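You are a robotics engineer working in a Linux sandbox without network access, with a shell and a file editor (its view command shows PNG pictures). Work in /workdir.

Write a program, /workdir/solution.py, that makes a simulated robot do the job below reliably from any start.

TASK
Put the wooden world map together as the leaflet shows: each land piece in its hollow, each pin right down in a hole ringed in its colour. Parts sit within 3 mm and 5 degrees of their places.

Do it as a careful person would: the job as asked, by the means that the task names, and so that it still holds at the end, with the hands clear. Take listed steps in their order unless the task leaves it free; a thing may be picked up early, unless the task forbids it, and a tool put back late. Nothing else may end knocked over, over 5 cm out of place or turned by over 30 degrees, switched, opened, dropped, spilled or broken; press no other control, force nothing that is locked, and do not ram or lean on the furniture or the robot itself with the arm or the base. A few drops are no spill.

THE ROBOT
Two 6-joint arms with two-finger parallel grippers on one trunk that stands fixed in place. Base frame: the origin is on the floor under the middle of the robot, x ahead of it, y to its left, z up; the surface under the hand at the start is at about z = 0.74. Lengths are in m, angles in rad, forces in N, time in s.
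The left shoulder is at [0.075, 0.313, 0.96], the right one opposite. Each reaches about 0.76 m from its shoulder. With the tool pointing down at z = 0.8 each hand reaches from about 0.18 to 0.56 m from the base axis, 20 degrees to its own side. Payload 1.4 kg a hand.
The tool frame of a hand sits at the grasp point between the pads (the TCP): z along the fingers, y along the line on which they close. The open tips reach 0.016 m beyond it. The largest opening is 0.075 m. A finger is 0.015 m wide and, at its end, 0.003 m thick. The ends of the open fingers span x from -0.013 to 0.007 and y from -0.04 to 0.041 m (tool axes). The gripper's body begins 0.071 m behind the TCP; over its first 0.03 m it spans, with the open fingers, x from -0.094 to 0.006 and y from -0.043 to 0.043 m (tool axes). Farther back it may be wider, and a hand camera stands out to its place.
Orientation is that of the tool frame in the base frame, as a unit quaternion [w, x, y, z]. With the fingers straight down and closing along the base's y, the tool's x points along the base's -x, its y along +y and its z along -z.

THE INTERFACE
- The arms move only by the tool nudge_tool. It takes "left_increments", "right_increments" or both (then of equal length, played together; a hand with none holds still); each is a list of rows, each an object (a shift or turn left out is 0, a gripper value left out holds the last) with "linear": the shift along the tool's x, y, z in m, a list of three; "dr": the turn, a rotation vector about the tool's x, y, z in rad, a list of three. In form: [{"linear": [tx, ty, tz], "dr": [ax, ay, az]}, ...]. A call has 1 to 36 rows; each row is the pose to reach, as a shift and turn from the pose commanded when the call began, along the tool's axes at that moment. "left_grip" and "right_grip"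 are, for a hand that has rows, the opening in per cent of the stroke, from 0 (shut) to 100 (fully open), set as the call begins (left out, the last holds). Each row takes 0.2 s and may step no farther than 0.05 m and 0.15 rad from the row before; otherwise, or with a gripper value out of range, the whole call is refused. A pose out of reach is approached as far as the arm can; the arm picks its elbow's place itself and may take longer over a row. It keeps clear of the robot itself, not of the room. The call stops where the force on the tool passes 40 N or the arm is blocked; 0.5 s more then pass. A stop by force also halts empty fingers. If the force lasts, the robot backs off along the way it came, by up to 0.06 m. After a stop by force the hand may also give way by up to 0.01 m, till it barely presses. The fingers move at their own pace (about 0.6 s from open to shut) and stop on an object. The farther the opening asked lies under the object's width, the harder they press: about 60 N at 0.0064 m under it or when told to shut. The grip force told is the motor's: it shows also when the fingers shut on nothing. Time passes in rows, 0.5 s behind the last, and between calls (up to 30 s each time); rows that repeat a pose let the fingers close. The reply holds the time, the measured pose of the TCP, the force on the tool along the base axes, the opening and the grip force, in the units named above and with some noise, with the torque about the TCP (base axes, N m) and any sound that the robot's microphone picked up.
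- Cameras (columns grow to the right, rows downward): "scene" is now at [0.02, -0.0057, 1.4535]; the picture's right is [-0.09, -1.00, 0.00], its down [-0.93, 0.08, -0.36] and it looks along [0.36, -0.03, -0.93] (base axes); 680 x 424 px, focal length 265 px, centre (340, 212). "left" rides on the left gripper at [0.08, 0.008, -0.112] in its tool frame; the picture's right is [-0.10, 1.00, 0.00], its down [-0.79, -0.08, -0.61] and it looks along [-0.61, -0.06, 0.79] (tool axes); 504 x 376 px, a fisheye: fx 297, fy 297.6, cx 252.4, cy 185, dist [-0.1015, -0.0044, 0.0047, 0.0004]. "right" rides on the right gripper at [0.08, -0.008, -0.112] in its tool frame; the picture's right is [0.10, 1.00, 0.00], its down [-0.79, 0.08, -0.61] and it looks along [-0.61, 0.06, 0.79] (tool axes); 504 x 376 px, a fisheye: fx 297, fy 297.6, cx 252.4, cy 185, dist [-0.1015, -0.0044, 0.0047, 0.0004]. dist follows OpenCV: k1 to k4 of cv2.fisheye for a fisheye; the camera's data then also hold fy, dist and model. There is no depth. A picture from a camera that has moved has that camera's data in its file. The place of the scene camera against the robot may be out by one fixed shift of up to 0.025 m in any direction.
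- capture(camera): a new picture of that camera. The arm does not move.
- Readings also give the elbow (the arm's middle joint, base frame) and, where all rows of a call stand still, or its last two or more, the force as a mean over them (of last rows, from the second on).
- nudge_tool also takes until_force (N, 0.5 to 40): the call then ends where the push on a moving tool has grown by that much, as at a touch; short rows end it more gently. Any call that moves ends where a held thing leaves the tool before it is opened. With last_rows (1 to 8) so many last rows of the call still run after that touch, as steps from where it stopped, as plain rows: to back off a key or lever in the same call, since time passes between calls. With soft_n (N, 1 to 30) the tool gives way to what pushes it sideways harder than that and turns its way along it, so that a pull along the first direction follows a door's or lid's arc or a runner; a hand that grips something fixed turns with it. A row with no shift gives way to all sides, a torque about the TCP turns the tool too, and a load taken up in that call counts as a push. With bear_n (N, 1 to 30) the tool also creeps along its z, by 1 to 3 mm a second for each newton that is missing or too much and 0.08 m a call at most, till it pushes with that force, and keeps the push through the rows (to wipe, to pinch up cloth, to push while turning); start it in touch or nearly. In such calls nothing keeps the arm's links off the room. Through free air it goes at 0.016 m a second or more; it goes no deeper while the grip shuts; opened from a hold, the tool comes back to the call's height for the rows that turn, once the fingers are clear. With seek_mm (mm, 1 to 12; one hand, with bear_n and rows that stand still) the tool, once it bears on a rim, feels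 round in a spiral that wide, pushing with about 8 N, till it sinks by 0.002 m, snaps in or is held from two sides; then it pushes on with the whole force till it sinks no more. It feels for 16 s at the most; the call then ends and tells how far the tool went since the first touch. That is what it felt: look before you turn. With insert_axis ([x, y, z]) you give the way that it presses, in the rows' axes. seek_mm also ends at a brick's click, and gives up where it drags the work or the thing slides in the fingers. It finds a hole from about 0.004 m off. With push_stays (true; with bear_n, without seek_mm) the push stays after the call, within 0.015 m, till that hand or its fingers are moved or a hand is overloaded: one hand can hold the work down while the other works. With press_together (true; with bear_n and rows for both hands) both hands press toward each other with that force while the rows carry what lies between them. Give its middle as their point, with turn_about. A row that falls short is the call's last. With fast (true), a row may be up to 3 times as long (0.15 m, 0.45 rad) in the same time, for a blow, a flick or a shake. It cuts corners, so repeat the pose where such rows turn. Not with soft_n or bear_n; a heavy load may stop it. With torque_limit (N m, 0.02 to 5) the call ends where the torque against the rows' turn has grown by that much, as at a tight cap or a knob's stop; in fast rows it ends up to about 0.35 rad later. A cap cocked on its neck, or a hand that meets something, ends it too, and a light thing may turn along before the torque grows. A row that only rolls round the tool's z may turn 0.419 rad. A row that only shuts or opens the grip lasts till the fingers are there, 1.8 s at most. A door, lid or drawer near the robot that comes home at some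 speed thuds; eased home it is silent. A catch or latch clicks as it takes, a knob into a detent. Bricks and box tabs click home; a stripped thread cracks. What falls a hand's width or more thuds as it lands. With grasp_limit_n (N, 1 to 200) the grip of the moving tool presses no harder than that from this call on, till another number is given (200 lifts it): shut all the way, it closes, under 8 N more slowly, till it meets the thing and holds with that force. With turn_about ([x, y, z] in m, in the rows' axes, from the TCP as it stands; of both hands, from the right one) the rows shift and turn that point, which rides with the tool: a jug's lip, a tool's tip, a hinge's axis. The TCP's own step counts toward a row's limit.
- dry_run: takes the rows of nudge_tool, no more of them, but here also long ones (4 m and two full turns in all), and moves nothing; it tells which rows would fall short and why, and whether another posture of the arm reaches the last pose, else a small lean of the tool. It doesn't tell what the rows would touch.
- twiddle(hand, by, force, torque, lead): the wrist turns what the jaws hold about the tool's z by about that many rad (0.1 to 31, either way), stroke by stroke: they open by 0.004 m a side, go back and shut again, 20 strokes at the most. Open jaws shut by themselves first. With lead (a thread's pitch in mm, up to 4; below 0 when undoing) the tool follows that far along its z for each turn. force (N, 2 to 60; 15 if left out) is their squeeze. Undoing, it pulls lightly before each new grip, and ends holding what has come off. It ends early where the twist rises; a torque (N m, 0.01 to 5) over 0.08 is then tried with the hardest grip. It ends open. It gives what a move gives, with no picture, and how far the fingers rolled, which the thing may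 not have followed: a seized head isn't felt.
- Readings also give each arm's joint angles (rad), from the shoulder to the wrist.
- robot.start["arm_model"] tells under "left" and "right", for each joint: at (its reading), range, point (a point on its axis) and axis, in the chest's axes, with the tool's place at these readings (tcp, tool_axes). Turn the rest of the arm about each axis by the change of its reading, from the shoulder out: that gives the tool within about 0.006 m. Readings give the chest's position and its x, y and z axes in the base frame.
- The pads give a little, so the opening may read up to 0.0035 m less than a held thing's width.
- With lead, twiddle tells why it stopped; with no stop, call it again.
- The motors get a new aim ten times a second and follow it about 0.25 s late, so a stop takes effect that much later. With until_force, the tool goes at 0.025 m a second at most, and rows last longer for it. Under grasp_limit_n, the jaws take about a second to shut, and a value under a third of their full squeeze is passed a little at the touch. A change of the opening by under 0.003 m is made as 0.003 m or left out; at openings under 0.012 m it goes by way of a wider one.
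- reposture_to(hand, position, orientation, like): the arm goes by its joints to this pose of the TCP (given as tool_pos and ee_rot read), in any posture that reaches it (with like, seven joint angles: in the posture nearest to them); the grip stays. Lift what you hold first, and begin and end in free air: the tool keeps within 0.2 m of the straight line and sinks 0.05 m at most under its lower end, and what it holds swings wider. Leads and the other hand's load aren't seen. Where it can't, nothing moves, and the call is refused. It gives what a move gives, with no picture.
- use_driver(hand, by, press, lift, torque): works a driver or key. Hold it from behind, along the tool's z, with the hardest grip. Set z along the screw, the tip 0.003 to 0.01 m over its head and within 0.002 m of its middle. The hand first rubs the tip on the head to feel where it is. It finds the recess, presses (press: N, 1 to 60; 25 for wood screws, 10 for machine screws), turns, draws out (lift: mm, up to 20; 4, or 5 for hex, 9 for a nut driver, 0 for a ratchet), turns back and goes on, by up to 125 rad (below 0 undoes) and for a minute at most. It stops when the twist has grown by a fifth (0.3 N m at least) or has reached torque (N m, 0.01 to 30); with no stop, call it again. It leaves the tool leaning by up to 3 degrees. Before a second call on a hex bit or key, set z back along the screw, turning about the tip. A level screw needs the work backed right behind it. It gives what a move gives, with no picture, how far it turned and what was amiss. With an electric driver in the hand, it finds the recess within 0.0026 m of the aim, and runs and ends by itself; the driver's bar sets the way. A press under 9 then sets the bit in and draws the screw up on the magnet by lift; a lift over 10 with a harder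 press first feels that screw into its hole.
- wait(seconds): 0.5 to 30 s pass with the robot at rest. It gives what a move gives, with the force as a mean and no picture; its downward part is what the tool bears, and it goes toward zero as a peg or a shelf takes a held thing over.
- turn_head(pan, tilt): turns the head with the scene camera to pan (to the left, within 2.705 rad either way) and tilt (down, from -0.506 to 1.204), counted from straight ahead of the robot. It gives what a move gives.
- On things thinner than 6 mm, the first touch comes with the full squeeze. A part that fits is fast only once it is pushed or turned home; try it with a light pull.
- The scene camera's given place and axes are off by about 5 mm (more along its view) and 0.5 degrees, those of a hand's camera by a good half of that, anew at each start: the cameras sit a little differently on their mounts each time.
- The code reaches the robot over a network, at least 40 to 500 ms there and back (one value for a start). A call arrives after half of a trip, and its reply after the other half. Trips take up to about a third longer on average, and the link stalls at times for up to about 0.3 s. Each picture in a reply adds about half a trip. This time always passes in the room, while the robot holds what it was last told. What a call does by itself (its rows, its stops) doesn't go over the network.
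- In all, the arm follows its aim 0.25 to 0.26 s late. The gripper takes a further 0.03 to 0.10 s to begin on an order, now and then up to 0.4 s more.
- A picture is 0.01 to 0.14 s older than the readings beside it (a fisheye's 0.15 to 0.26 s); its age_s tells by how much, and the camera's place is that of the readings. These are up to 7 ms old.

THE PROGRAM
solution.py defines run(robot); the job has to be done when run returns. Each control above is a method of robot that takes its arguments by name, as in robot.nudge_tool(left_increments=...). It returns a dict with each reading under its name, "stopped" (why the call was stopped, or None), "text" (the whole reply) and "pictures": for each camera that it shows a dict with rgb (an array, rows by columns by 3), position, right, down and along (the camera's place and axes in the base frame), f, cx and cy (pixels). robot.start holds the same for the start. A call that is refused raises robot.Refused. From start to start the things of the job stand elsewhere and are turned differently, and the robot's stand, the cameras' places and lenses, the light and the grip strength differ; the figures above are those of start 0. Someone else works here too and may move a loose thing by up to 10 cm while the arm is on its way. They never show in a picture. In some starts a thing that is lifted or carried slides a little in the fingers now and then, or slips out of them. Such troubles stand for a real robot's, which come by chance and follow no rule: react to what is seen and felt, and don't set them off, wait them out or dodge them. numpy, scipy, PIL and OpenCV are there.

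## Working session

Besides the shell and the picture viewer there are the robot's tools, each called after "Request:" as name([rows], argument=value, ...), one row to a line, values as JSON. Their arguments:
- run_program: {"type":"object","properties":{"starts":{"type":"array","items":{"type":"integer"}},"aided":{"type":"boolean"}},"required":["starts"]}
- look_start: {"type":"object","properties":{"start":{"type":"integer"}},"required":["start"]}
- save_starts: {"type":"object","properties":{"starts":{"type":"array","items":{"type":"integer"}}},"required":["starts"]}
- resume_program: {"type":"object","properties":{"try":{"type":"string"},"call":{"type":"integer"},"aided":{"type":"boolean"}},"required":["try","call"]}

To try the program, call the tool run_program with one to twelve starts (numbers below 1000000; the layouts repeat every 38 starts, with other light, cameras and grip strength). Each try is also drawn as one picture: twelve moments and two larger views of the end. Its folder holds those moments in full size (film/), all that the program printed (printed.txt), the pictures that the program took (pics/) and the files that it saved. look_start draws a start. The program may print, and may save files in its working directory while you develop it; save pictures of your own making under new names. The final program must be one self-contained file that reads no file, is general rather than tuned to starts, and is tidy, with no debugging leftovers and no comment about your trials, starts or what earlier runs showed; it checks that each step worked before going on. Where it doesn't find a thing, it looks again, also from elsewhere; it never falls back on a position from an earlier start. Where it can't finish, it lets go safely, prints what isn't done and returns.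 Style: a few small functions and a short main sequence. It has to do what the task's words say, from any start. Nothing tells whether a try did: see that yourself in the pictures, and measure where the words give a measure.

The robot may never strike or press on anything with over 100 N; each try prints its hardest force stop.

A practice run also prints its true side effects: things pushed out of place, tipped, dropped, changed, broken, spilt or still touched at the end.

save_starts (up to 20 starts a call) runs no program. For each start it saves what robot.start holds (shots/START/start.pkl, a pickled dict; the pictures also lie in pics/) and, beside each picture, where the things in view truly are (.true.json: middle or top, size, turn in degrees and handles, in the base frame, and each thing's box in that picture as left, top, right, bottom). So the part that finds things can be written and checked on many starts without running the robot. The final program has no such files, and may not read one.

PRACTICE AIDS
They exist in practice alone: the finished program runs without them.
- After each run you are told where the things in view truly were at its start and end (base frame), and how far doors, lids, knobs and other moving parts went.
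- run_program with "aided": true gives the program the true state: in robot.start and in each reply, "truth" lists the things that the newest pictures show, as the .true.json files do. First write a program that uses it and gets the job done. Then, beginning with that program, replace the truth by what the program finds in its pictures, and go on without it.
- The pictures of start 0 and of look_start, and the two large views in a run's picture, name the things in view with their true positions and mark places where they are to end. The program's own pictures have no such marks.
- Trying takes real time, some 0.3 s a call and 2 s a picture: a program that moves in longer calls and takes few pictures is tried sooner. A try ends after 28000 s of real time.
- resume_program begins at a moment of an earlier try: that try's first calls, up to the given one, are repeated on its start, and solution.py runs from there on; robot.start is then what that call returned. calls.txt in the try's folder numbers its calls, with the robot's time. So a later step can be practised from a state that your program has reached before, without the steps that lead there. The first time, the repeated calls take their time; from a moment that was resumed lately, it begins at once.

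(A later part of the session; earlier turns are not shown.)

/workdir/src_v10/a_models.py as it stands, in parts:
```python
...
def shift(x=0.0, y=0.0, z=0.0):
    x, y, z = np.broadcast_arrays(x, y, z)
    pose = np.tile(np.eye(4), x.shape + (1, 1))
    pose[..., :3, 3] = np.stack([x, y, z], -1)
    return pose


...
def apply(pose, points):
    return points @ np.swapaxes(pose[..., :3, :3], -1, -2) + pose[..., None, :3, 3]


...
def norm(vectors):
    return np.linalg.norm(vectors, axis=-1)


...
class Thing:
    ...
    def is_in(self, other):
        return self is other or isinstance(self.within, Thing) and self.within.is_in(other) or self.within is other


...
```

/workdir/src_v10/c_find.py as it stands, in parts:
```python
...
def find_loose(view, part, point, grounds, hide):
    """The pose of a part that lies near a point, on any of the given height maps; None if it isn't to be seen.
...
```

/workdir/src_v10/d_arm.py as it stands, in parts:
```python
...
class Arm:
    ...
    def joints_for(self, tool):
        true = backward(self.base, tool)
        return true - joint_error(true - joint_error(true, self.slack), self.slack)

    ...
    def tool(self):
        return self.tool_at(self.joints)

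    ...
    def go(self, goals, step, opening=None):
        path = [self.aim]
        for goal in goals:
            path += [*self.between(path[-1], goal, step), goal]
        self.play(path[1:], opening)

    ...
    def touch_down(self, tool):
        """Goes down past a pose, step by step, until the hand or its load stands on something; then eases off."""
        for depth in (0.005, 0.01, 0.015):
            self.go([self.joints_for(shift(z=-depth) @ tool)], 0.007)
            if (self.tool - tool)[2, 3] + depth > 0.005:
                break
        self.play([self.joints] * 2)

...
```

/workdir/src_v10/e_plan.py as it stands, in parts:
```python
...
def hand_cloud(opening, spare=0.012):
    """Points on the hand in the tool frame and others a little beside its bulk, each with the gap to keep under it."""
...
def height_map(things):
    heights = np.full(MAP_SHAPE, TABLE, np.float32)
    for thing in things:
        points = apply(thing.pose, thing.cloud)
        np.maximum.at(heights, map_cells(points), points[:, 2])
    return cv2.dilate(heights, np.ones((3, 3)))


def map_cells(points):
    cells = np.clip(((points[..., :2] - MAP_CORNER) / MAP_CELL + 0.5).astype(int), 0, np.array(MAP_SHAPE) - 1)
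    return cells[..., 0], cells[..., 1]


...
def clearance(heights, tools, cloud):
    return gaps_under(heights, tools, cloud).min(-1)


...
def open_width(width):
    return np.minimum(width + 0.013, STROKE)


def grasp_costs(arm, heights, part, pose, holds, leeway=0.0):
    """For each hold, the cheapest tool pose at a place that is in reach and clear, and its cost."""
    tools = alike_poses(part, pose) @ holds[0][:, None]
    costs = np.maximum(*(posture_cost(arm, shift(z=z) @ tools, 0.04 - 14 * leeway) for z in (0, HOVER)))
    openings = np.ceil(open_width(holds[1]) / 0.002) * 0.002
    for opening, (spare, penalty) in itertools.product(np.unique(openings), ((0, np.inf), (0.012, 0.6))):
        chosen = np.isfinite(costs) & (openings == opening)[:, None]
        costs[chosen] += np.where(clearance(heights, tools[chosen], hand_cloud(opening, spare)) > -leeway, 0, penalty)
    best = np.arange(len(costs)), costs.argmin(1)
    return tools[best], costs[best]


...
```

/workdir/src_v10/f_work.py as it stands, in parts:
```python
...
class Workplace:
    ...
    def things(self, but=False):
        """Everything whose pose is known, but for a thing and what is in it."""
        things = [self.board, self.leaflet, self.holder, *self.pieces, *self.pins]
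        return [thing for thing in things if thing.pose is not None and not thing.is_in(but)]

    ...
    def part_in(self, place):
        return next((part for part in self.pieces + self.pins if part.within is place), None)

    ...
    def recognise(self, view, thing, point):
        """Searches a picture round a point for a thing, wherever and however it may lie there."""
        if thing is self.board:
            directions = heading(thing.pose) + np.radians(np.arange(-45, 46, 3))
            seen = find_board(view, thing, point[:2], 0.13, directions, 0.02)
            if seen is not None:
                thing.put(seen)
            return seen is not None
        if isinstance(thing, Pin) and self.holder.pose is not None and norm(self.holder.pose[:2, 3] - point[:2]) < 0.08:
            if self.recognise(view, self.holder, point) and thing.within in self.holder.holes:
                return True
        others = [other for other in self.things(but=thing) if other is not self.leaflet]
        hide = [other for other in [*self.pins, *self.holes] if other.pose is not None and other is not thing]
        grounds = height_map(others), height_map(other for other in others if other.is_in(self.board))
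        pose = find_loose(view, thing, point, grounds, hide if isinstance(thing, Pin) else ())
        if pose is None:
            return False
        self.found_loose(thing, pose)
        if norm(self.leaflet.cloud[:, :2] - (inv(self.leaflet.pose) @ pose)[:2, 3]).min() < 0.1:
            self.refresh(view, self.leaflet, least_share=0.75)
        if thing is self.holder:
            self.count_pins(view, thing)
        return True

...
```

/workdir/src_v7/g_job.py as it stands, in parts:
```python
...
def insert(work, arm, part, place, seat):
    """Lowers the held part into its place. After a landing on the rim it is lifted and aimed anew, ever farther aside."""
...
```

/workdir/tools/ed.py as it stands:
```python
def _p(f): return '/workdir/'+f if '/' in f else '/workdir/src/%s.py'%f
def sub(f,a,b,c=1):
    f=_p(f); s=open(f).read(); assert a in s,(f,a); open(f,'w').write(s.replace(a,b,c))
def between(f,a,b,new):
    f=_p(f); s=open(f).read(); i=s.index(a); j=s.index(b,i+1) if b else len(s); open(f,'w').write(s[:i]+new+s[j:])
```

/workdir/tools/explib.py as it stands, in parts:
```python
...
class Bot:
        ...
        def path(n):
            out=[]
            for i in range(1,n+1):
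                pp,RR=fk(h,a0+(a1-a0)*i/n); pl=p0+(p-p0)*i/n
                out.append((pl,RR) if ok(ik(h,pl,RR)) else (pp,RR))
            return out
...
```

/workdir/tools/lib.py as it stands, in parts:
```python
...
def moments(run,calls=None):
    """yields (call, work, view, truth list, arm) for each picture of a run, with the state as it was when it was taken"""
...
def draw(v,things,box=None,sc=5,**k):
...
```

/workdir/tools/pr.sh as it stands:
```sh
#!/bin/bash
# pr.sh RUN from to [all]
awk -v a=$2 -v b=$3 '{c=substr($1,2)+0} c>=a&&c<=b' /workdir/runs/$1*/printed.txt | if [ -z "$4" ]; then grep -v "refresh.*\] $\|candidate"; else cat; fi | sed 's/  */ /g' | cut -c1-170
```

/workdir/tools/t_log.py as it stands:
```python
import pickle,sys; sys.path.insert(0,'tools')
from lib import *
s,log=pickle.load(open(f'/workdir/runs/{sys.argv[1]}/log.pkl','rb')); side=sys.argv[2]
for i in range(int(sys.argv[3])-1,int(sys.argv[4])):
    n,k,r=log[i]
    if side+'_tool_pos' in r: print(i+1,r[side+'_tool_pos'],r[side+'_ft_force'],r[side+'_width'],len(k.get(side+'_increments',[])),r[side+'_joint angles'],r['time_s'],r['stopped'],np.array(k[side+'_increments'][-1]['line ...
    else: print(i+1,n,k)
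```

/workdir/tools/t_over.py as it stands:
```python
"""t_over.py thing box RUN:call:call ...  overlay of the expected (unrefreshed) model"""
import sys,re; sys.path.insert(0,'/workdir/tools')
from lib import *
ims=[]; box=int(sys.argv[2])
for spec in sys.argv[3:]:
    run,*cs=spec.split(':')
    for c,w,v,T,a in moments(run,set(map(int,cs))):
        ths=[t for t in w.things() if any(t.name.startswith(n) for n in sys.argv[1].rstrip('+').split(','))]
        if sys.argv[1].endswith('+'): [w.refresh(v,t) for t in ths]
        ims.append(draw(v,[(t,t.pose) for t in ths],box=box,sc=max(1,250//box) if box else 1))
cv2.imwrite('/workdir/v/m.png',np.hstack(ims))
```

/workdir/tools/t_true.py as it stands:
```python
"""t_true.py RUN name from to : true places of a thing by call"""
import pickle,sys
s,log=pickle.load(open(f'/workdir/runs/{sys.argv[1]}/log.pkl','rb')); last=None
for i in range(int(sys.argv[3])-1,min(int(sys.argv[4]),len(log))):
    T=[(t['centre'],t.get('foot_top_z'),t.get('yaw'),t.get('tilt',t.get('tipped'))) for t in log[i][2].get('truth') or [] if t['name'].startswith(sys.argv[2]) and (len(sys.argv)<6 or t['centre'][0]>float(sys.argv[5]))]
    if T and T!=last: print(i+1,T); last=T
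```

```bash
cd /workdir && python - <<'EOF'
import sys; sys.path.insert(0,'tools')
from ed import *
sub('d_arm','''        """Goes down past a pose, step by step, until the hand or its load stands on something; then eases off."""
        for depth in (0.005, 0.01, 0.015):
            self.go([self.joints_for(shift(z=-depth) @ tool)], 0.007)
            if (self.tool - tool)[2, 3] + depth > 0.005:
                break
''','''        """Goes down past a pose, step by step, until the hand sinks no more; then eases off."""
        for depth in (0.004, 0.009, 0.014, 0.019):
            height = self.tool[2, 3]
            self.go([self.joints_for(shift(z=-depth) @ tool)], 0.007)
            if height - self.tool[2, 3] < 0.002:
                break
''')
EOF
bash tools/pr.sh 035_start514 668 768 | grep -v "survey\| travel\|INSERT" | cut -c1-150 | head -60; python tools/t_true.py 035_start514 red 1 780 0.55;  python tools/t_true.py 035_start514 green 1 780 0.55; python tools/t_true.py 035_start514 "pin holder" 1 780
```

```text
 [670 p203 t1368] PUSHED 1 [-1.64 44.64 3.33 -2.81 3.93 -1.4 ] [ 0.3 -0.4 5.9] 31
 [674 p204 t1376] CHECK red pin [-0.13 -0.1 -1.02] proud 0.2 T[0.455, -0.021] [0.756, 0.786] t0
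 [674 p204 t1376] BRING green pin hole in South America cpu 59
 [674 p204 t1376] plan green pin left to hole in South America [0.35 0.1 ] cost 0.19 hold 0 lean 0.00 leeway 0.0
 [679 p205 t1392] at [ 0.07 0.36 0.08 0.37 -0.97 1.27] [-0.4 -0.4 1. ]
 [682 p206 t1395] at [-0.33 -0.05 -1.54 4.5 0.93 1.21] [ 0. 0.2 -0.1]
 [683 p206 t1396] width 12.0 16.0
 [684 p206 t1398] SETBACK the fingers missed the green pin
 [688 p207 t1409] CHECK South America [-1.23 0.64 0.93] app 0.7 top 0.5 T[0.348, 0.093] [0.754, 0.768] t0
 [690 p208 t1413] CHECK green pin [-0.08 0. -0.4 ] proud 0.1 T[0.572, 0.308] [0.746, 0.776] t0
 [690 p208 t1413] plan green pin left to hole in South America [0.35 0.1 ] cost 0.80 hold 5 lean 0.20 leeway 0.0
 [693 p209 t1420] at [ 1.83 0.03 -2.31 -2.07 -4.33 -6.71] [-1.2 0.3 0.4]
 [696 p210 t1422] at [ 0.17 -0.21 0.73 1.81 -3.18 -3.43] [0.9 0.2 0.1]
 [697 p210 t1423] width 12.0 10.5
 [701 p212 t1431] refresh green pin 0.16 [ 0.54 -0.15 -0.72 0.08 0.17 0. ] LOW
 [701 p212 t1431] refresh green pin UNSEEN
 [705 p214 t1437] refresh green pin 0.50 [ 0.03 0.01 -0.04 -0.01 0.02 -0. ] LOW
 [707 p214 t1441] PUSHED 1 [ 1.57 22.7 10.67 -48.58 -3.27 2.17] [ 3.9 -2.6 5.1] 15
 [712 p215 t1449] plan green pin left to hole in South America [0.35 0.1 ] cost 0.44 hold 6 lean 0.21 leeway 0.0
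 [719 p216 t1460] PUSHED 1 [ 4.27 31.17 9.64 -47.17 -12.55 -0.5 ] [ 2. -0.3 7.3] 27
 [723 p217 t1468] CHECK green pin [-0.08 0.06 -0.68] proud 0.1 T[0.36, 0.093] [0.756, 0.786] t0
 [723 p217 t1468] BRING blue pin hole in North America cpu 60
 [723 p217 t1468] plan blue pin left to hole in North America [0.43 0.13] cost 0.18 hold 0 lean 0.00 leeway 0.0
 [726 p218 t1476] at [-3.16 -0.47 -3.34 6.78 -0.24 -0.86] [-1.3 0. -0.5]
 [730 p219 t1479] at [ 0.78 -0.45 0.35 3.04 -2.49 -0.79] [-0.7 -0.9 0.2]
 [731 p219 t1480] width 12.0 10.5
 [741 p223 t1499] PUSHED 1 [ -0.8 23.18 11.51 -18.68 -2.02 0.92] [-2.7 2.1 2.7] 15
 [746 p224 t1507] plan blue pin left to hole in North America [0.43 0.13] cost 0.46 hold 0 lean 0.15 leeway 0.0
 [752 p225 t1518] PUSHED 1 [ 0.16 26.96 19.16 -12.75 6.66 -0.7 ] [-0.9 0.1 6.5] 28
 [756 p226 t1525] CHECK blue pin [-0.19 0.09 -0.95] proud 0.2 T[0.433, 0.124] [0.756, 0.786] t0
 [756 p226 t1525] BRING red pin hole in North America cpu 61
 [761 p228 t1540] pins [None, None, None, None, None, None, None, None]
 [761 p228 t1540] streaks [ 2.86 17.55]
 [761 p228 t1540] SETBACK no way to take the red pin to its place
 [765 p229 t1548] CHECK North America [-1.13 -0.41 0.36] app 0.9 top 0.1 T[0.438, 0.154] [0.754, 0.786] t0
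 [767 p230 t1551] pins [None, None, None, None, None, None, None, None]
 [767 p230 t1551] streaks [ 3.2 15.13]
 [767 p230 t1551] SETBACK no way to take the red pin to its place
1 [([0.571, 0.274, 0.761], [0.746, 0.776], -84.0, 0), ([0.607, 0.278, 0.761], [0.746, 0.776], -84.0, 0)]
20 [([0.571, 0.274, 0.761], [0.746, 0.776], -84.0, 0)]
25 [([0.571, 0.274, 0.761], [0.746, 0.776], -84.0, 0), ([0.607, 0.278, 0.761], [0.746, 0.776], -84.0, 0)]
29 [([0.571, 0.274, 0.761], [0.746, 0.776], -84.0, 0)]
35 [([0.571, 0.274, 0.761], [0.746, 0.776], -84.0, 0), ([0.607, 0.278, 0.761], [0.746, 0.776], -84.0, 0)]
37 [([0.571, 0.274, 0.761], [0.746, 0.776], -84.0, 0)]
39 [([0.571, 0.274, 0.761], [0.746, 0.776], -84.0, 0), ([0.607, 0.278, 0.761], [0.746, 0.776], -84.0, 0)]
301 [([0.57, 0.274, 0.761], [0.746, 0.776], -84.0, 0), ([0.606, 0.278, 0.761], [0.746, 0.776], -84.0, 0)]
303 [([0.57, 0.274, 0.761], [0.746, 0.776], -84.0, 0)]
321 [([0.57, 0.274, 0.761], [0.746, 0.776], -84.0, 0), ([0.606, 0.278, 0.761], [0.746, 0.776], -84.0, 0)]
359 [([0.57, 0.274, 0.761], [0.746, 0.776], -84.0, 0)]
372 [([0.57, 0.274, 0.761], [0.746, 0.776], -84.0, 0), ([0.606, 0.278, 0.761], [0.746, 0.776], -84.0, 0)]
387 [([0.57, 0.274, 0.761], [0.746, 0.776], -84.0, 0)]
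391 [([0.57, 0.274, 0.761], [0.746, 0.776], -84.0, 0), ([0.606, 0.278, 0.761], [0.746, 0.776], -84.0, 0)]
393 [([0.574, 0.273, 0.761], [0.746, 0.777], -97.0, 3), ([0.611, 0.275, 0.762], [0.746, 0.778], -71.0, 8)]
394 [([0.574, 0.273, 0.761], [0.746, 0.776], -99.0, 0), ([0.611, 0.276, 0.761], [0.746, 0.776], -72.0, 0)]
397 [([0.572, 0.273, 0.761], [0.746, 0.777], -98.0, 3), ([0.609, 0.276, 0.761], [0.746, 0.776], -72.0, 0)]
400 [([0.572, 0.274, 0.761], [0.746, 0.776], -97.0, 0), ([0.609, 0.277, 0.761], [0.746, 0.776], -65.0, 0)]
401 [([0.573, 0.274, 0.761], [0.746, 0.776], -97.0, 0), ([0.609, 0.278, 0.761], [0.746, 0.776], -50.0, 0)]
403 [([0.573, 0.274, 0.761], [0.746, 0.776], -97.0, 0), ([0.61, 0.278, 0.761], [0.746, 0.776], -49.0, 0)]
404 [([0.567, 0.292, 0.764], [0.758, 0.771], 107.0, 90), ([0.611, 0.277, 0.761], [0.746, 0.776], -38.0, 0)]
415 [([0.567, 0.292, 0.764], [0.758, 0.77], 108.0, 90), ([0.612, 0.277, 0.761], [0.746, 0.776], -45.0, 0)]
417 [([0.567, 0.292, 0.764], [0.758, 0.771], 107.0, 90), ([0.611, 0.277, 0.761], [0.746, 0.776], -46.0, 0)]
420 [([0.567, 0.292, 0.764], [0.758, 0.771], 107.0, 90)]
450 [([0.567, 0.292, 0.764], [0.758, 0.771], 107.0, 90), ([0.611, 0.277, 0.761], [0.746, 0.776], -46.0, 0)]
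462 [([0.567, 0.292, 0.764], [0.758, 0.771], 107.0, 90)]
470 [([0.567, 0.292, 0.764], [0.758, 0.771], 107.0, 90), ([0.611, 0.277, 0.761], [0.746, 0.776], -46.0, 0)]
484 [([0.567, 0.292, 0.764], [0.758, 0.771], 107.0, 90)]
486 [([0.567, 0.292, 0.764], [0.758, 0.771], 107.0, 90), ([0.611, 0.277, 0.761], [0.746, 0.776], -46.0, 0)]
487 [([0.567, 0.292, 0.764], [0.758, 0.77], 107.0, 90), ([0.611, 0.277, 0.761], [0.746, 0.776], -46.0, 0)]
493 [([0.567, 0.292, 0.764], [0.758, 0.771], 107.0, 90), ([0.611, 0.277, 0.761], [0.746, 0.776], -46.0, 0)]
497 [([0.567, 0.292, 0.764], [0.758, 0.771], 107.0, 90)]
500 [([0.567, 0.292, 0.764], [0.758, 0.771], 107.0, 90), ([0.611, 0.277, 0.761], [0.746, 0.776], -46.0, 0)]
502 [([0.567, 0.293, 0.764], [0.757, 0.771], 107.0, 90), ([0.611, 0.278, 0.761], [0.746, 0.776], -46.0, 0)]
503 [([0.568, 0.293, 0.764], [0.757, 0.771], 108.0, 90), ([0.612, 0.278, 0.761], [0.746, 0.776], -45.0, 0)]
510 [([0.568, 0.293, 0.764], [0.757, 0.771], 108.0, 90), ([0.613, 0.278, 0.761], [0.746, 0.776], -45.0, 0)]
519 [([0.568, 0.293, 0.764], [0.757, 0.771], 108.0, 90), ([0.612, 0.278, 0.761], [0.746, 0.776], -45.0, 0)]
524 [([0.568, 0.293, 0.764], [0.757, 0.771], 108.0, 90)]
525 [([0.568, 0.293, 0.764], [0.757, 0.771], 107.0, 90)]
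527 [([0.568, 0.293, 0.764], [0.757, 0.771], 107.0, 90), ([0.612, 0.278, 0.761], [0.746, 0.776], -46.0, 0)]
528 [([0.568, 0.293, 0.764], [0.757, 0.771], 108.0, 90), ([0.612, 0.278, 0.761], [0.746, 0.776], -46.0, 0)]
532 [([0.568, 0.293, 0.764], [0.757, 0.771], 108.0, 90), ([0.613, 0.278, 0.761], [0.746, 0.776], -45.0, 0)]
536 [([0.568, 0.292, 0.764], [0.757, 0.771], 109.0, 90), ([0.613, 0.276, 0.761], [0.746, 0.776], -42.0, 0)]
550 [([0.613, 0.276, 0.761], [0.746, 0.776], -42.0, 0)]
552 [([0.568, 0.292, 0.764], [0.757, 0.771], 109.0, 90), ([0.613, 0.276, 0.761], [0.746, 0.776], -42.0, 0)]
589 [([0.569, 0.292, 0.764], [0.757, 0.771], 110.0, 90), ([0.614, 0.276, 0.761], [0.746, 0.776], -42.0, 0)]
592 [([0.569, 0.292, 0.764], [0.757, 0.771], 110.0, 90), ([0.613, 0.276, 0.761], [0.746, 0.776], -42.0, 0)]
594 [([0.569, 0.292, 0.764], [0.757, 0.771], 110.0, 90)]
596 [([0.571, 0.295, 0.764], [0.757, 0.771], 99.0, 90)]
599 [([0.571, 0.295, 0.764], [0.757, 0.771], 99.0, 90), ([0.613, 0.276, 0.761], [0.746, 0.776], -42.0, 0)]
609 [([0.57, 0.295, 0.764], [0.757, 0.771], 99.0, 90), ([0.612, 0.275, 0.761], [0.746, 0.776], -43.0, 0)]
644 [([0.57, 0.295, 0.764], [0.757, 0.771], 99.0, 90), ([0.612, 0.276, 0.761], [0.746, 0.776], -43.0, 0)]
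646 [([0.57, 0.295, 0.764], [0.757, 0.771], 98.0, 90), ([0.61, 0.276, 0.794], [0.779, 0.809], -42.0, 1)]
647 [([0.57, 0.295, 0.764], [0.757, 0.771], 98.0, 90)]
683 [([0.57, 0.295, 0.764], [0.757, 0.771], 99.0, 90)]
684 [([0.571, 0.281, 0.764], [0.756, 0.772], -80.0, 90)]
699 [([0.57, 0.281, 0.764], [0.756, 0.772], -80.0, 90)]
733 [([0.569, 0.281, 0.764], [0.756, 0.772], -79.0, 90)]
1 [([0.567, 0.31, 0.761], [0.746, 0.776], -84.0, 0), ([0.603, 0.313, 0.761], [0.746, 0.776], -84.0, 0)]
8 [([0.567, 0.31, 0.761], [0.746, 0.776], -84.0, 0)]
12 [([0.567, 0.31, 0.761], [0.746, 0.776], -84.0, 0), ([0.603, 0.313, 0.761], [0.746, 0.776], -84.0, 0)]
269 [([0.567, 0.31, 0.761], [0.746, 0.776], -84.0, 0)]
271 [([0.567, 0.31, 0.761], [0.746, 0.776], -84.0, 0), ([0.603, 0.313, 0.761], [0.746, 0.776], -84.0, 0)]
291 [([0.567, 0.31, 0.761], [0.746, 0.776], -84.0, 0)]
294 [([0.567, 0.31, 0.761], [0.746, 0.776], -84.0, 0), ([0.603, 0.313, 0.761], [0.746, 0.776], -84.0, 0)]
301 [([0.566, 0.31, 0.761], [0.746, 0.776], -84.0, 0), ([0.602, 0.313, 0.761], [0.746, 0.776], -84.0, 0)]
303 [([0.566, 0.31, 0.761], [0.746, 0.776], -84.0, 0)]
321 [([0.566, 0.31, 0.761], [0.746, 0.776], -84.0, 0), ([0.602, 0.313, 0.761], [0.746, 0.776], -84.0, 0)]
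342 [([0.566, 0.31, 0.761], [0.746, 0.776], -84.0, 0), ([0.601, 0.313, 0.797], [0.782, 0.812], -84.0, 0)]
343 [([0.566, 0.31, 0.761], [0.746, 0.776], -84.0, 0)]
393 [([0.572, 0.309, 0.762], [0.746, 0.778], -59.0, 7)]
394 [([0.572, 0.309, 0.761], [0.746, 0.776], -41.0, 0)]
397 [([0.57, 0.309, 0.761], [0.746, 0.776], -41.0, 0)]
400 [([0.57, 0.309, 0.761], [0.746, 0.776], -40.0, 0)]
401 [([0.57, 0.309, 0.761], [0.746, 0.776], -39.0, 0)]
404 [([0.573, 0.31, 0.761], [0.746, 0.776], -67.0, 0)]
415 [([0.572, 0.31, 0.761], [0.746, 0.776], -67.0, 0)]
505 [([0.573, 0.31, 0.761], [0.746, 0.776], -66.0, 0)]
522 [([0.573, 0.31, 0.761], [0.746, 0.776], -67.0, 0)]
525 [([0.573, 0.31, 0.761], [0.746, 0.776], -69.0, 0)]
526 [([0.573, 0.31, 0.761], [0.746, 0.776], -68.0, 0)]
529 [([0.573, 0.311, 0.761], [0.746, 0.776], -68.0, 0)]
532 [([0.574, 0.311, 0.761], [0.746, 0.776], -68.0, 0)]
536 [([0.573, 0.309, 0.761], [0.746, 0.776], -65.0, 0)]
589 [([0.574, 0.308, 0.761], [0.746, 0.776], -86.0, 0)]
596 [([0.574, 0.308, 0.761], [0.746, 0.776], -96.0, 0)]
609 [([0.573, 0.308, 0.761], [0.746, 0.776], -97.0, 0)]
646 [([0.573, 0.309, 0.761], [0.746, 0.776], -97.0, 0)]
684 [([0.572, 0.308, 0.761], [0.746, 0.776], -70.0, 0)]
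697 [([0.572, 0.309, 0.761], [0.746, 0.776], -70.0, 0)]
699 [([0.572, 0.31, 0.796], [0.781, 0.811], -69.0, 0)]
7 [([0.587, 0.294, 0.749], [0.74, 0.758], -84.0, 0)]
371 [([0.586, 0.294, 0.749], [0.74, 0.758], -84.0, 0)]
447 [([0.592, 0.293, 0.749], [0.74, 0.758], -86.0, 0)]
524 [([0.593, 0.294, 0.749], [0.74, 0.758], -85.0, 0)]
525 [([0.593, 0.294, 0.749], [0.74, 0.758], -86.0, 0)]
526 [([0.593, 0.294, 0.749], [0.74, 0.758], -85.0, 0)]
551 [([0.593, 0.293, 0.749], [0.74, 0.758], -85.0, 0)]
594 [([0.593, 0.292, 0.749], [0.74, 0.758], -85.0, 0)]
648 [([0.592, 0.292, 0.749], [0.74, 0.758], -85.0, 0)]
725 [([0.591, 0.292, 0.749], [0.74, 0.758], -85.0, 0)]
733 [([0.59, 0.292, 0.749], [0.74, 0.758], -84.0, 0)]
```

```bash
cd /workdir && bash tools/pr.sh 035_start514 371 416 | grep -v "survey\| travel" | cut -c1-170 | head -40; python tools/t_true.py 035_start514 yellow 386 416 0.5 | cut -c1-110; python tools/t_log.py 035_start514 left 388 406 | cut -c1-75;  grep -a "capture" runs/035_start514/calls.txt | awk '$1>385&&$1<420{printf $1" "}'
```

```text
 [372 p127 t798] streaks [14.18 0.89]
 [372 p127 t798] plan yellow pin left to hole in pin holder [0.57 0.25] cost 3.91 hold 17 lean 0.78 leeway 0.0
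 [377 p128 t808] felt 0.6
 [380 p129 t814] at [-1.56 -0.13 -0.02 -2.51 -3.33 6.02] [-0.7 -1.2 -0.2]
 [382 p129 t816] at [ 0.29 -0.7 -0.4 -1.94 -2.84 1.14] [ 0. -0.7 0.8]
 [383 p129 t817] width 12.0 10.5
 [389 p131 t829] INSERT yellow pin [ 1.68 1.35 18.11] [4.64 2.95 1.34] [-0.4 0.1 0.9] T[0.576, 0.238] [0.762, 0.793] t1
 [391 p132 t832] INSERT yellow pin [-0.12 0.39 8.01] [ 3.05 2.96 -2.68] [ 0.1 -0.8 1. ] T[0.574, 0.238] [0.752, 0.783] t1
 [393 p132 t835] PUSHED 1 [ 0.52 21.17 9.84 -15.27 5.55 -6.22] [-1.5 -0.9 0.6] 8
 [395 p133 t836] INSERT yellow pin [ 0.36 1.06 11.59] pushed T[0.578, 0.238] [0.756, 0.786] t0
 [398 p134 t842] INSERT yellow pin [-0.85 1.04 8.8 ] [ 4. 3.87 23.53] [-4. -2.1 1. ] T[0.576, 0.237] [0.753, 0.783] t1
 [400 p134 t845] PUSHED 1 [ 0.44 16.26 9.81 -19.6 7.41 -6.9 ] [2.4 0.8 2.4] 8
 [402 p135 t846] INSERT yellow pin [0.11 0.58 9.83] pushed T[0.577, 0.238] [0.754, 0.784] t1
 [407 p136 t857] CHECK yellow pin [ 0.04 -0.01 -0.42] proud 0.1 T[0.578, 0.238] [0.746, 0.776] t0
 [407 p136 t857] plan yellow pin left to hole in Asia [ 0.41 -0.06] cost 0.43 hold 0 lean 0.00 leeway 0.0
 [410 p137 t865] at [ 0.1 0.5 -0.92 -3.65 1.87 -3.69] [ 0.2 0.2 -0.5]
 [414 p138 t868] at [ 0.23 0.68 0.79 -0.96 1.19 -0.89] [-1.8 0.4 0.1]
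 [415 p138 t870] width 12.0 10.5
386 [([0.576, 0.242, 0.791], [0.776, 0.806], 5.0, 1)]
388 [([0.576, 0.238, 0.778], [0.762, 0.793], 5.0, 1)]
390 [([0.574, 0.238, 0.767], [0.752, 0.783], 5.0, 1)]
393 [([0.578, 0.239, 0.771], [0.756, 0.786], 5.0, 0)]
394 [([0.578, 0.238, 0.771], [0.756, 0.786], 5.0, 0)]
396 [([0.578, 0.238, 0.78], [0.765, 0.795], 5.0, 0)]
397 [([0.576, 0.237, 0.768], [0.753, 0.783], 5.0, 1)]
400 [([0.576, 0.238, 0.768], [0.753, 0.783], 5.0, 0)]
401 [([0.577, 0.238, 0.769], [0.754, 0.784], 5.0, 1)]
403 [([0.578, 0.238, 0.77], [0.755, 0.785], 5.0, 1)]
404 [([0.578, 0.238, 0.761], [0.746, 0.776], -11.0, 0)]
415 [([0.579, 0.237, 0.763], [0.748, 0.778], -13.0, 1)]
388 [0.5734, 0.2512, 0.7996] [-0.4, 0.1, 0.9] 0.0105 7 [-0.197, 1.243, 0.0,
389 capture {'camera': 'left'}
390 [0.5716, 0.2512, 0.789] [0.1, -0.8, 1.0] 0.0109 13 [-0.199, 1.253, 0.0,
391 capture {'camera': 'left'}
392 dry_run {'left_increments': [{'linear': [-0.0018140114593837575, -0.001
393 [0.5751, 0.2516, 0.7923] [-1.5, -0.9, 0.6] 0.0105 8 [-0.199, 1.258, 0.0
394 [0.5751, 0.2512, 0.7929] [-1.1, -0.6, 0.4] 0.0105 4 [-0.199, 1.257, 0.0
395 capture {'camera': 'left'}
396 [0.5749, 0.2509, 0.8024] [1.6, 0.4, 0.2] 0.0105 10 [-0.199, 1.23, 0.0, 
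397 [0.5721, 0.2512, 0.7893] [-4.0, -2.1, 1.0] 0.0109 13 [-0.199, 1.253, 0.
398 capture {'camera': 'left'}
399 dry_run {'left_increments': [{'linear': [-0.0014071184241644108, -0.002
400 [0.5742, 0.2512, 0.7898] [2.4, 0.8, 2.4] 0.0105 8 [-0.199, 1.257, 0.0, 
401 [0.5743, 0.2511, 0.7908] [-1.7, -0.5, 0.7] 0.0101 3 [-0.199, 1.257, 0.0
402 capture {'camera': 'left'}
403 [0.5748, 0.2513, 0.7913] [-1.2, -1.5, 1.2] 0.0101 2 [-0.199, 1.258, 0.0
404 [0.5755, 0.2516, 0.7925] [-1.4, -0.9, 0.5] 0.0234 4 [-0.199, 1.258, 0.0
405 [0.5748, 0.2522, 0.843] [0.5, 0.0, -0.4] 0.0234 14 [-0.201, 1.171, 0.0,
406 [0.5406, 0.2297, 0.8547] [1.3, -0.2, 0.2] 0.0749 22 [0.14, 0.634, 0.0, 
387 389 391 395 398 402 407 409 411 416 
```

```bash
cd /workdir && python tools/t_over.py "yellow" 0 035_start514:391:395:402:407 >/dev/null; python - <<'EOF'
import cv2,numpy as np
im=cv2.imread('/workdir/v/m.png'); w=im.shape[1]//4
cv2.imwrite('/workdir/v/m.png',np.hstack([cv2.resize(im[60:330,k*w+110:k*w+400],None,fx=1.6,fy=1.6) for k in range(4)]))
EOF
python tools/t_log.py 035_start514 left 388 406 | grep -v "capture\|dry" | cut -c1-4,55-170; python tools/t_true.py 035_start514 blue 386 416 0.5 | cut -c1-130
```

```text
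388  [-0.197, 1.243, 0.0, 0.916, 1.035, 0.782, 1.456] 829.2 None [-8.47  0.72 11.74] []
390  [-0.199, 1.253, 0.0, 0.939, 1.0, 0.78, 1.457] 832.5 None [-10.11   2.34   8.58] []
393 8 [-0.199, 1.258, 0.0, 0.915, 1.011, 0.78, 1.459] 834.9 None [-3.45 -1.27  2.48] []
394 4 [-0.199, 1.257, 0.0, 0.92, 1.007, 0.773, 1.466] 836.3 None [ 9.59 -4.38 -8.96] []
396  [-0.199, 1.23, 0.0, 0.935, 1.014, 0.771, 1.47] 839.0 None [10.66 -0.45 -9.98] []
397 13 [-0.199, 1.253, 0.0, 0.941, 0.993, 0.775, 1.459] 842.2 None [-17.68   6.23  15.67] []
400 [-0.199, 1.257, 0.0, 0.932, 0.995, 0.773, 1.468] 844.6 None [-3.04 -1.9   3.43] []
401 3 [-0.199, 1.257, 0.0, 0.929, 1.0, 0.771, 1.466] 845.8 None [ 8.39 -2.92 -7.35] []
403 2 [-0.199, 1.258, 0.0, 0.922, 1.005, 0.771, 1.466] 847.0 None [ 0.79 -0.12 -0.62] []
404 4 [-0.199, 1.258, 0.0, 0.918, 1.005, 0.771, 1.466] 848.6 None [0. 0. 0.] []
405  [-0.201, 1.171, 0.0, 0.887, 1.136, 0.771, 1.464] 852.0 None [ 40.47  -2.84 -39.76] []
406 2 [0.14, 0.634, 0.0, 1.518, 0.511, 1.564, 0.033] 857.4 None [19.17 36.52  5.19] []
386 [([0.562, 0.345, 0.761], [0.746, 0.776], -84.0, 0)]
390 [([0.562, 0.345, 0.761], [0.746, 0.776], -85.0, 0)]
393 [([0.569, 0.344, 0.762], [0.746, 0.778], -132.0, 9)]
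394 [([0.569, 0.345, 0.761], [0.746, 0.776], -131.0, 0)]
396 [([0.568, 0.345, 0.761], [0.746, 0.776], -130.0, 0)]
397 [([0.567, 0.345, 0.761], [0.746, 0.776], -130.0, 0)]
400 [([0.567, 0.345, 0.761], [0.746, 0.776], -129.0, 0)]
401 [([0.566, 0.345, 0.761], [0.746, 0.776], -129.0, 0)]
403 [([0.567, 0.345, 0.761], [0.746, 0.776], -129.0, 0)]
404 [([0.569, 0.346, 0.761], [0.746, 0.776], -131.0, 0)]
415 [([0.569, 0.345, 0.761], [0.746, 0.776], -130.0, 0)]
```

View /workdir/v/m.png

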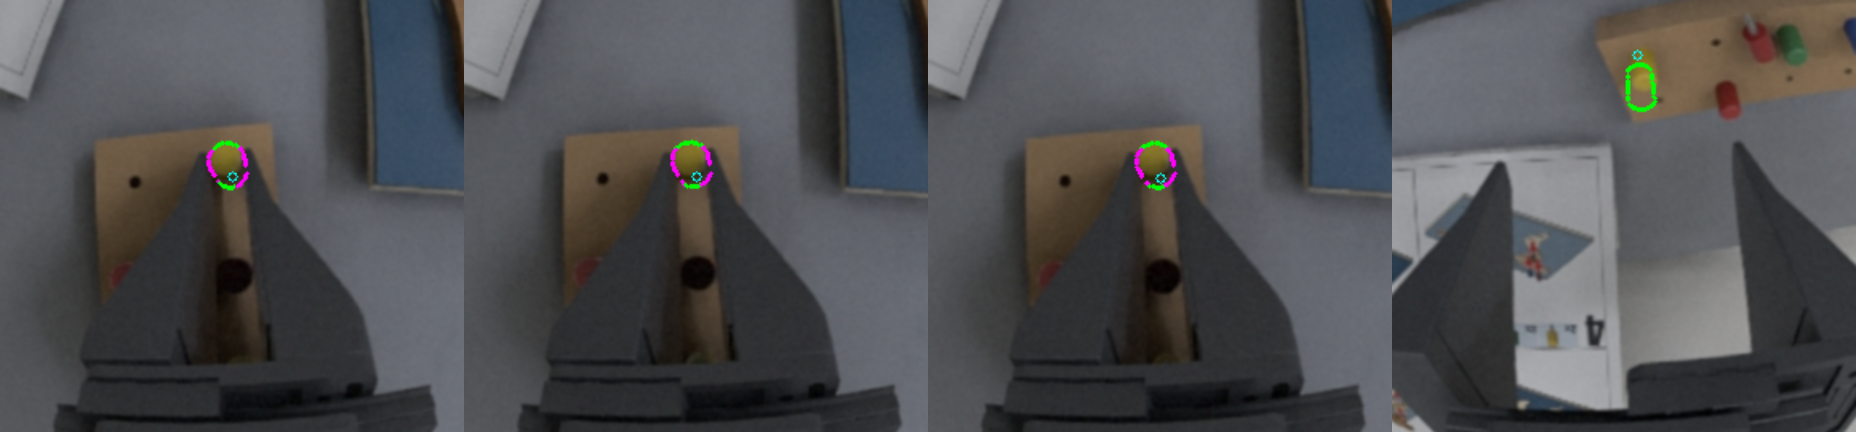

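```bash
cd /workdir && python - <<'EOF'
import sys; sys.path.insert(0,'tools')
from ed import *
sub('e_plan','''    """For each hold, the cheapest tool pose at a place that is in reach and clear, and its cost."""
''','''    """For each hold, the cheapest tool pose at a place that is in reach and clear, shut or open, and its cost."""
''')
sub('e_plan','''    openings = np.ceil(open_width(holds[1]) / 0.002) * 0.002
    for opening, (spare, penalty) in itertools.product(np.unique(openings), ((0, np.inf), (0.012, 0.6))):
        chosen = np.isfinite(costs) & (openings == opening)[:, None]
        costs[chosen] += np.where(clearance(heights, tools[chosen], hand_cloud(opening, spare)) > -leeway, 0, penalty)
''','''    openings = np.ceil(open_width(holds[1]) / 0.002) * 0.002
    for opening in np.unique(openings):
        hands = hand_cloud(opening, 0), hand_cloud(opening - open_width(0), 0), hand_cloud(opening)
        for hand, penalty in zip(hands, (np.inf, np.inf, 0.6)):
            chosen = np.isfinite(costs) & (openings == opening)[:, None]
            costs[chosen] += np.where(clearance(heights, tools[chosen], hand) > -leeway, 0, penalty)
''')
EOF
cat > tools/t_x.py <<'EOF'
import sys; sys.path.insert(0,'/workdir/tools')
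from lib import *
for c,w,v,T,a in moments('035_start514',{761}):
    p=[p for p in w.pins if p.colour=='red' and p.within not in w.holes][0]
    print(w.recognise(v,p,np.array([0.565,0.285,0.76]))); print(p.pose*1000, w.holder.pose*1000)
    h=height_map(t for t in w.things() if t is not p)
    print(h[map_cells(apply(p.pose,p.cloud))].max(),np.median(h[map_cells(apply(p.pose,p.cloud))]))
    for lee in (0,0.002):
        print(grasp_costs(w.arms[0],h,p,p.pose,p.holds,lee)[1][:40])
    goal=[h for h in w.holes if w.part_in(h) is None][0]
    print(grasp_costs(w.arms[0],h,p,goal.pose,p.holds,lee)[1][:25])
    cv2.imwrite('v/m.png',draw(v,[(w.holder,w.holder.pose),(p,p.pose)],box=80,sc=3))
EOF
python tools/t_x.py
```

```text
      candidate pin holder level 0.740 score 0.78 share 0.98 gap -2.5 [581.24 300.52 737.5 ]
      candidate pin holder level 0.740 score 0.74 share 0.98 gap -2.6 [581.26 300.52 737.47]
      candidate pin holder level 0.761 score 0.83 share 0.98 gap -2.5 [581.25 300.52 737.5 ]
      candidate pin holder level 0.761 score 0.77 share 0.98 gap -2.5 [581.25 300.52 737.5 ]
    pins [None, None, None, None, None, None, None, None]
      candidate red pin level 0.740 score 0.74 share 0.91 gap 2.7 [584.33 291.26 748.52]
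      candidate red pin level 0.740 score 0.72 share 0.90 gap 2.5 [566.79 287.7  748.35]
      candidate red pin level 0.740 score 0.61 share 0.92 gap 1.9 [584.85 291.12 747.74]
      candidate red pin level 0.740 score 0.59 share 0.91 gap 2.8 [566.64 287.85 748.61]
      candidate red pin level 0.740 score 0.55 share 0.91 gap 2.8 [566.52 287.57 748.7 ]
      candidate red pin level 0.740 score 0.55 share 0.65 gap 1.8 [584.38 292.83 747.62]
      candidate red pin level 0.761 score 0.72 share 0.94 gap 1.0 [574.5  291.87 764.87]
      candidate red pin level 0.761 score 0.70 share 0.91 gap 1.1 [556.77 288.36 765.  ]
      candidate red pin level 0.761 score 0.59 share 0.91 gap -0.2 [575.18 291.76 763.73]
      candidate red pin level 0.761 score 0.57 share 0.92 gap 2.0 [556.25 288.49 765.92]
      candidate red pin level 0.761 score 0.55 share 0.95 gap 1.7 [556.43 288.29 765.56]
      candidate red pin level 0.761 score 0.54 share 0.64 gap 1.5 [573.66 293.54 765.37]
      streaks [ 2.72 16.64]
True
[[   -0.12  -185.51   982.64   567.16]
 [    0.01   982.64   185.51   287.78]
 [-1000.       0.03    -0.12   745.86]
 [    0.       0.       0.    1000.  ]] [[-106.38 -994.33   -0.98  581.24]
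 [ 994.33 -106.38   -0.99  300.52]
 [   0.88   -1.08 1000.    740.04]
 [   0.      0.      0.   1000.  ]]
0.758046 0.7580274
[inf inf inf inf inf inf inf inf inf inf inf inf inf inf inf inf inf inf inf inf inf inf inf inf inf inf inf inf inf inf inf inf inf inf inf inf inf inf inf inf]
[inf inf inf inf inf inf inf inf inf inf inf inf inf inf inf inf inf inf inf inf inf inf inf inf inf inf inf inf inf inf inf inf inf inf inf inf inf inf inf inf]
[0.01 0.16 0.31 0.46 0.61 0.28 0.57 0.7  0.79 0.89 1.23  inf  inf  inf  inf  inf 0.94 1.04 1.19  inf  inf  inf  inf  inf  inf]
```

View /workdir/v/m.png

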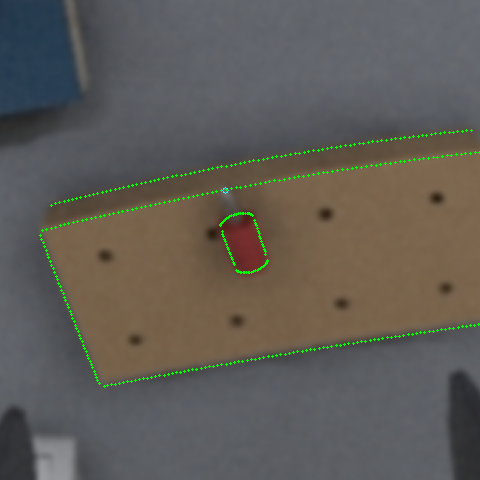

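```bash
cd /workdir && python - <<'EOF'
import sys; sys.path.insert(0,'tools')
from ed import *
sub('f_work','''        if isinstance(thing, Pin) and self.holder.pose is not None and norm(self.holder.pose[:2, 3] - point[:2]) < 0.08:
            if self.recognise(view, self.holder, point) and thing.within in self.holder.holes:
                return True
        others = [other for other in self.things(but=thing) if other is not self.leaflet]
        hide = [other for other in [*self.pins, *self.holes] if other.pose is not None and other is not thing]
        grounds = height_map(others), height_map(other for other in others if other.is_in(self.board))
        pose = find_loose(view, thing, point, grounds, hide if isinstance(thing, Pin) else ())
''','''        at_holder = (thing in self.pins and self.holder.pose is not None
                     and norm(self.holder.pose[:2, 3] - point[:2]) < 0.1 and self.recognise(view, self.holder, point))
        if at_holder and thing.within in self.holder.holes:
            return True
        others = [other for other in self.things(but=thing) if other is not self.leaflet]
        sure = [other for other in others if other.is_in(self.board)] + [self.holder] * bool(at_holder)
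        hide = [other for other in [*self.pins, *self.holes] if other.pose is not None and other is not thing]
        pose = find_loose(view, thing, point, (height_map(others), height_map(sure)), hide * (thing in self.pins))
''')
EOF
python tools/t_x.py | tail -12 | cut -c1-200; sed -n 1,25p tools/build.py; grep -n "RESUME\|resume" tools/*.py | head
```

```text
True
[[   -0.34  -194.15   980.97   556.84]
 [   -0.07   980.97   194.15   288.38]
 [-1000.      -0.01    -0.34   763.89]
 [    0.       0.       0.    1000.  ]] [[-106.38 -994.33   -0.98  581.24]
 [ 994.33 -106.38   -0.99  300.52]
 [   0.88   -1.08 1000.    740.04]
 [   0.      0.      0.   1000.  ]]
0.758037 0.7580184
[ inf  inf  inf  inf  inf  inf  inf  inf  inf  inf  inf  inf  inf 0.29 0.57 0.75  inf  inf  inf  inf  inf  inf  inf  inf  inf 0.48 0.32 0.5  0.68 0.87 1.05 1.2   inf  inf 0.44 0.31 0.5  0.68 0.87 1.05
[ inf  inf  inf  inf  inf  inf  inf  inf  inf  inf  inf  inf  inf 0.29 0.57 0.75  inf  inf  inf  inf  inf  inf  inf  inf  inf 0.48 0.32 0.5  0.68 0.87 1.05 1.2   inf  inf 0.44 0.31 0.5  0.68 0.87 1.05
[0.01 0.16 0.31 0.46 0.61 0.28 0.57 0.7  0.79 0.89 1.23  inf  inf  inf  inf  inf 0.94 1.04 1.19  inf  inf  inf  inf  inf  inf]
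import sys,glob,re,argparse,pickle,base64
p=argparse.ArgumentParser(); p.add_argument('exp',nargs='*'); p.add_argument('--final',action='store_true'); p.add_argument('--resume',nargs=2)
p.add_argument('--calls',type=int,default=750); p.add_argument('--setbacks',type=int,default=8); A=p.parse_args()
s=''.join(open(f).read() for f in sorted(glob.glob('/workdir/src/[a-z]_*.py')))
if A.final:
    s=''.join(l for l in s.splitlines(True) if not re.search(r'(^\s*|: )note\(',l))
else:
    s+='\nMAX_CALLS, MAX_SETBACKS, RESUME = %d, %d, None\n'%(A.calls,A.setbacks)
    if A.resume:
        st=pickle.load(open(glob.glob(f'/workdir/runs/{A.resume[0]}*')[0]+'/states.pkl','rb'))[int(A.resume[1])]
        s+='import pickle, base64\nRESUME = pickle.loads(base64.b64decode(%r))\n'%base64.b64encode(pickle.dumps(st))
    s+=open('/workdir/tools/shim.py').read()
    for a in A.exp: s+='\n'+open(a).read()
compile(s,'solution.py','exec')
open('/workdir/solution.py','w').write(s.rstrip('\n')+'\n'); print(len(s.splitlines()),'lines')
tools/build.py:2:p=argparse.ArgumentParser(); p.add_argument('exp',nargs='*'); p.add_argument('--final',action='store_true'); p.add_argument('--resume',nargs=2)
tools/build.py:8:    s+='\nMAX_CALLS, MAX_SETBACKS, RESUME = %d, %d, None\n'%(A.calls,A.setbacks)
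tools/build.py:9:    if A.resume:
tools/build.py:10:        st=pickle.load(open(glob.glob(f'/workdir/runs/{A.resume[0]}*')[0]+'/states.pkl','rb'))[int(A.resume[1])]
tools/build.py:11:        s+='import pickle, base64\nRESUME = pickle.loads(base64.b64decode(%r))\n'%base64.b64encode(pickle.dumps(st))
tools/shim.py:11:        if RESUME: s.start = dict(robot.start, pictures={c: dict(p, rgb=np.zeros((376, 504, 3), np.uint8)) for c, p in RESUME['cameras'].items()})
tools/shim.py:42:    if not RESUME: return _get_bearings(work)
tools/shim.py:43:    restore(work, RESUME); return True
```

```bash
cd /workdir && python tools/build.py --resume 035_start528 488 --calls 400 --setbacks 6
```

```text
1813 lines
```

Request:
resume_program(try="035_start528", call=488, aided=true)

```text
start 528: the program ran to its end; ended at 1769 s after 273 calls; force stops 0; side effects: none; picture: runs/036_start528/film.png
truly, at the start (base frame, m): map board middle [0.44, -0.128, 0.749], turned -91.0 degrees; north america piece middle [0.357, 0.211, 0.756], turned -88.0 degrees; south america piece middle [0.484, 0.324, 0.747], turned -3.0 degrees; greenland piece middle [0.49, 0.222, 0.747], turned 103.0 degrees; africa piece middle [0.422, -0.429, 0.756], turned -84.0 degrees; europe piece middle [0.39, -0.593, 0.747], turned 177.0 degrees; asia piece middle [0.273, -0.516, 0.756], turned -93.0 degrees; australia piece middle [0.485, -0.547, 0.747], turned -167.0 degrees; blue map pin middle [0.593, 0.246, 0.761], turned -96.0 degrees; green map pin middle [0.589, 0.21, 0.761], turned -96.0 degrees; blue map pin middle [0.629, 0.242, 0.761], turned -96.0 degrees
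truly, at the end (base frame, m): map board middle [0.44, -0.128, 0.749], turned -91.0 degrees; north america piece middle [0.482, 0.009, 0.77], turned -91.0 degrees; south america piece middle [0.392, -0.052, 0.761], turned -92.0 degrees; greenland piece middle [0.525, -0.07, 0.761], turned -91.0 degrees; africa piece middle [0.421, -0.14, 0.77], turned -92.0 degrees; europe piece middle [0.497, -0.152, 0.761], turned -91.0 degrees; asia piece middle [0.478, -0.249, 0.77], turned -91.0 degrees; australia piece middle [0.38, -0.278, 0.761], turned -92.0 degrees; blue map pin middle [0.381, -0.278, 0.771], turned -152.0 degrees; red map pin middle [0.498, -0.167, 0.771], turned -121.0 degrees; yellow map pin middle [0.459, -0.213, 0.771], turned -131.0 degrees; blue map pin middle [0.476, -0.021, 0.771], turned -132.0 degrees; green map pin middle [0.404, -0.052, 0.771], turned -121.0 degrees; red map pin middle [0.479, 0.011, 0.771], turned -93.0 degrees; yellow map pin middle [0.396, -0.15, 0.771], turned -36.0 degrees
                                                                                                                                                                                                                                                                                                                                                                                                                                                                                                                                                                                                                                                                                                                                                                                                                                                                                                                                                                                                                                                                                                                                                                                                                                                                                                                                                                                                                   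                                                                                                                                                                                                                                                                                                                                                                                                                                                                                                                                                                                                                                                                                                                                                                                                                                                                                                                                                                                                                                                                                                                                    
real 1471 s, cpu 14 s, setbacks 0 undone []
```

```bash
cd /workdir && ls runs | tail -2 && python tools/t_felt.py 036 && diff -rq src src_v10; python tools/build.py --resume 035_start514 756 --calls 400 --setbacks 6
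```

```text
035_start528
036_start528
036_start528 11 r 0.62 lean 0.82 felt -2.6 55.2/59.4 F-0.1 | 6.7/5.0 F1.1 | -0.3/5.0 F0.1 w 10.5
Files src/d_arm.py and src_v10/d_arm.py differ
Files src/e_plan.py and src_v10/e_plan.py differ
Files src/f_work.py and src_v10/f_work.py differ
1813 lines
```

Request:
resume_program(try="035_start514", call=756, aided=true)

```text
start 514: the program ran to its end; ended at 1752 s after 113 calls; force stops 0; side effects: none; picture: runs/037_start514/film.png
truly, at the start (base frame, m): map board middle [0.396, 0.017, 0.749], turned -91.0 degrees; north america piece middle [0.223, 0.339, 0.756], turned -86.0 degrees; south america piece middle [0.34, 0.5, 0.747], turned -22.0 degrees; greenland piece middle [0.327, 0.336, 0.747], turned -83.0 degrees; africa piece middle [0.502, -0.275, 0.756], turned -78.0 degrees; europe piece middle [0.526, -0.447, 0.747], turned 111.0 degrees; asia piece middle [0.294, -0.371, 0.756], turned -89.0 degrees; australia piece middle [0.643, -0.367, 0.747], turned -100.0 degrees; blue map pin middle [0.564, 0.346, 0.761], turned -84.0 degrees; green map pin middle [0.567, 0.31, 0.761], turned -84.0 degrees; red map pin middle [0.571, 0.274, 0.761], turned -84.0 degrees; yellow map pin middle [0.429, 0.311, 0.746], turned -148.0 degrees; blue map pin middle [0.6, 0.349, 0.761], turned -84.0 degrees; green map pin middle [0.603, 0.313, 0.761], turned -84.0 degrees; red map pin middle [0.607, 0.278, 0.761], turned -84.0 degrees; yellow map pin middle [0.412, 0.375, 0.746], turned -18.0 degrees
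truly, at the end (base frame, m): map board middle [0.397, 0.017, 0.749], turned -91.0 degrees; north america piece middle [0.439, 0.154, 0.77], turned -91.0 degrees; south america piece middle [0.347, 0.093, 0.761], turned -91.0 degrees; greenland piece middle [0.481, 0.075, 0.761], turned -91.0 degrees; africa piece middle [0.377, 0.005, 0.77], turned -91.0 degrees; europe piece middle [0.454, -0.007, 0.761], turned -91.0 degrees; asia piece middle [0.435, -0.104, 0.77], turned -90.0 degrees; australia piece middle [0.338, -0.133, 0.761], turned -91.0 degrees; blue map pin middle [0.433, 0.124, 0.771], turned 95.0 degrees; green map pin middle [0.36, 0.093, 0.771], turned -15.0 degrees; red map pin middle [0.436, 0.156, 0.771], turned -65.0 degrees; yellow map pin middle [0.415, -0.068, 0.771], turned 162.0 degrees; blue map pin middle [0.339, -0.133, 0.771], turned -151.0 degrees; green map pin middle [0.421, -0.107, 0.771], turned -141.0 degrees; red map pin middle [0.455, -0.021, 0.771], turned -78.0 degrees; yellow map pin middle [0.352, -0.006, 0.771], turned 49.0 degrees
                                                                                                                                                                                                                                                                                                                                                                                                                                                                                                                                                                                                                                                                                                                                                                                                                                                                                                                                                                                                                                                                                                                                                                                                                                                                                                                                                       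                                                                                                                                                                                                                                                                                                                                                                                                                                                                                                                                                                                                                                                                                                                                                                                                                                                                                                                                                                                                                                                                                                                                                                                                 
real 374 s, cpu 11 s, setbacks 0 undone []
```

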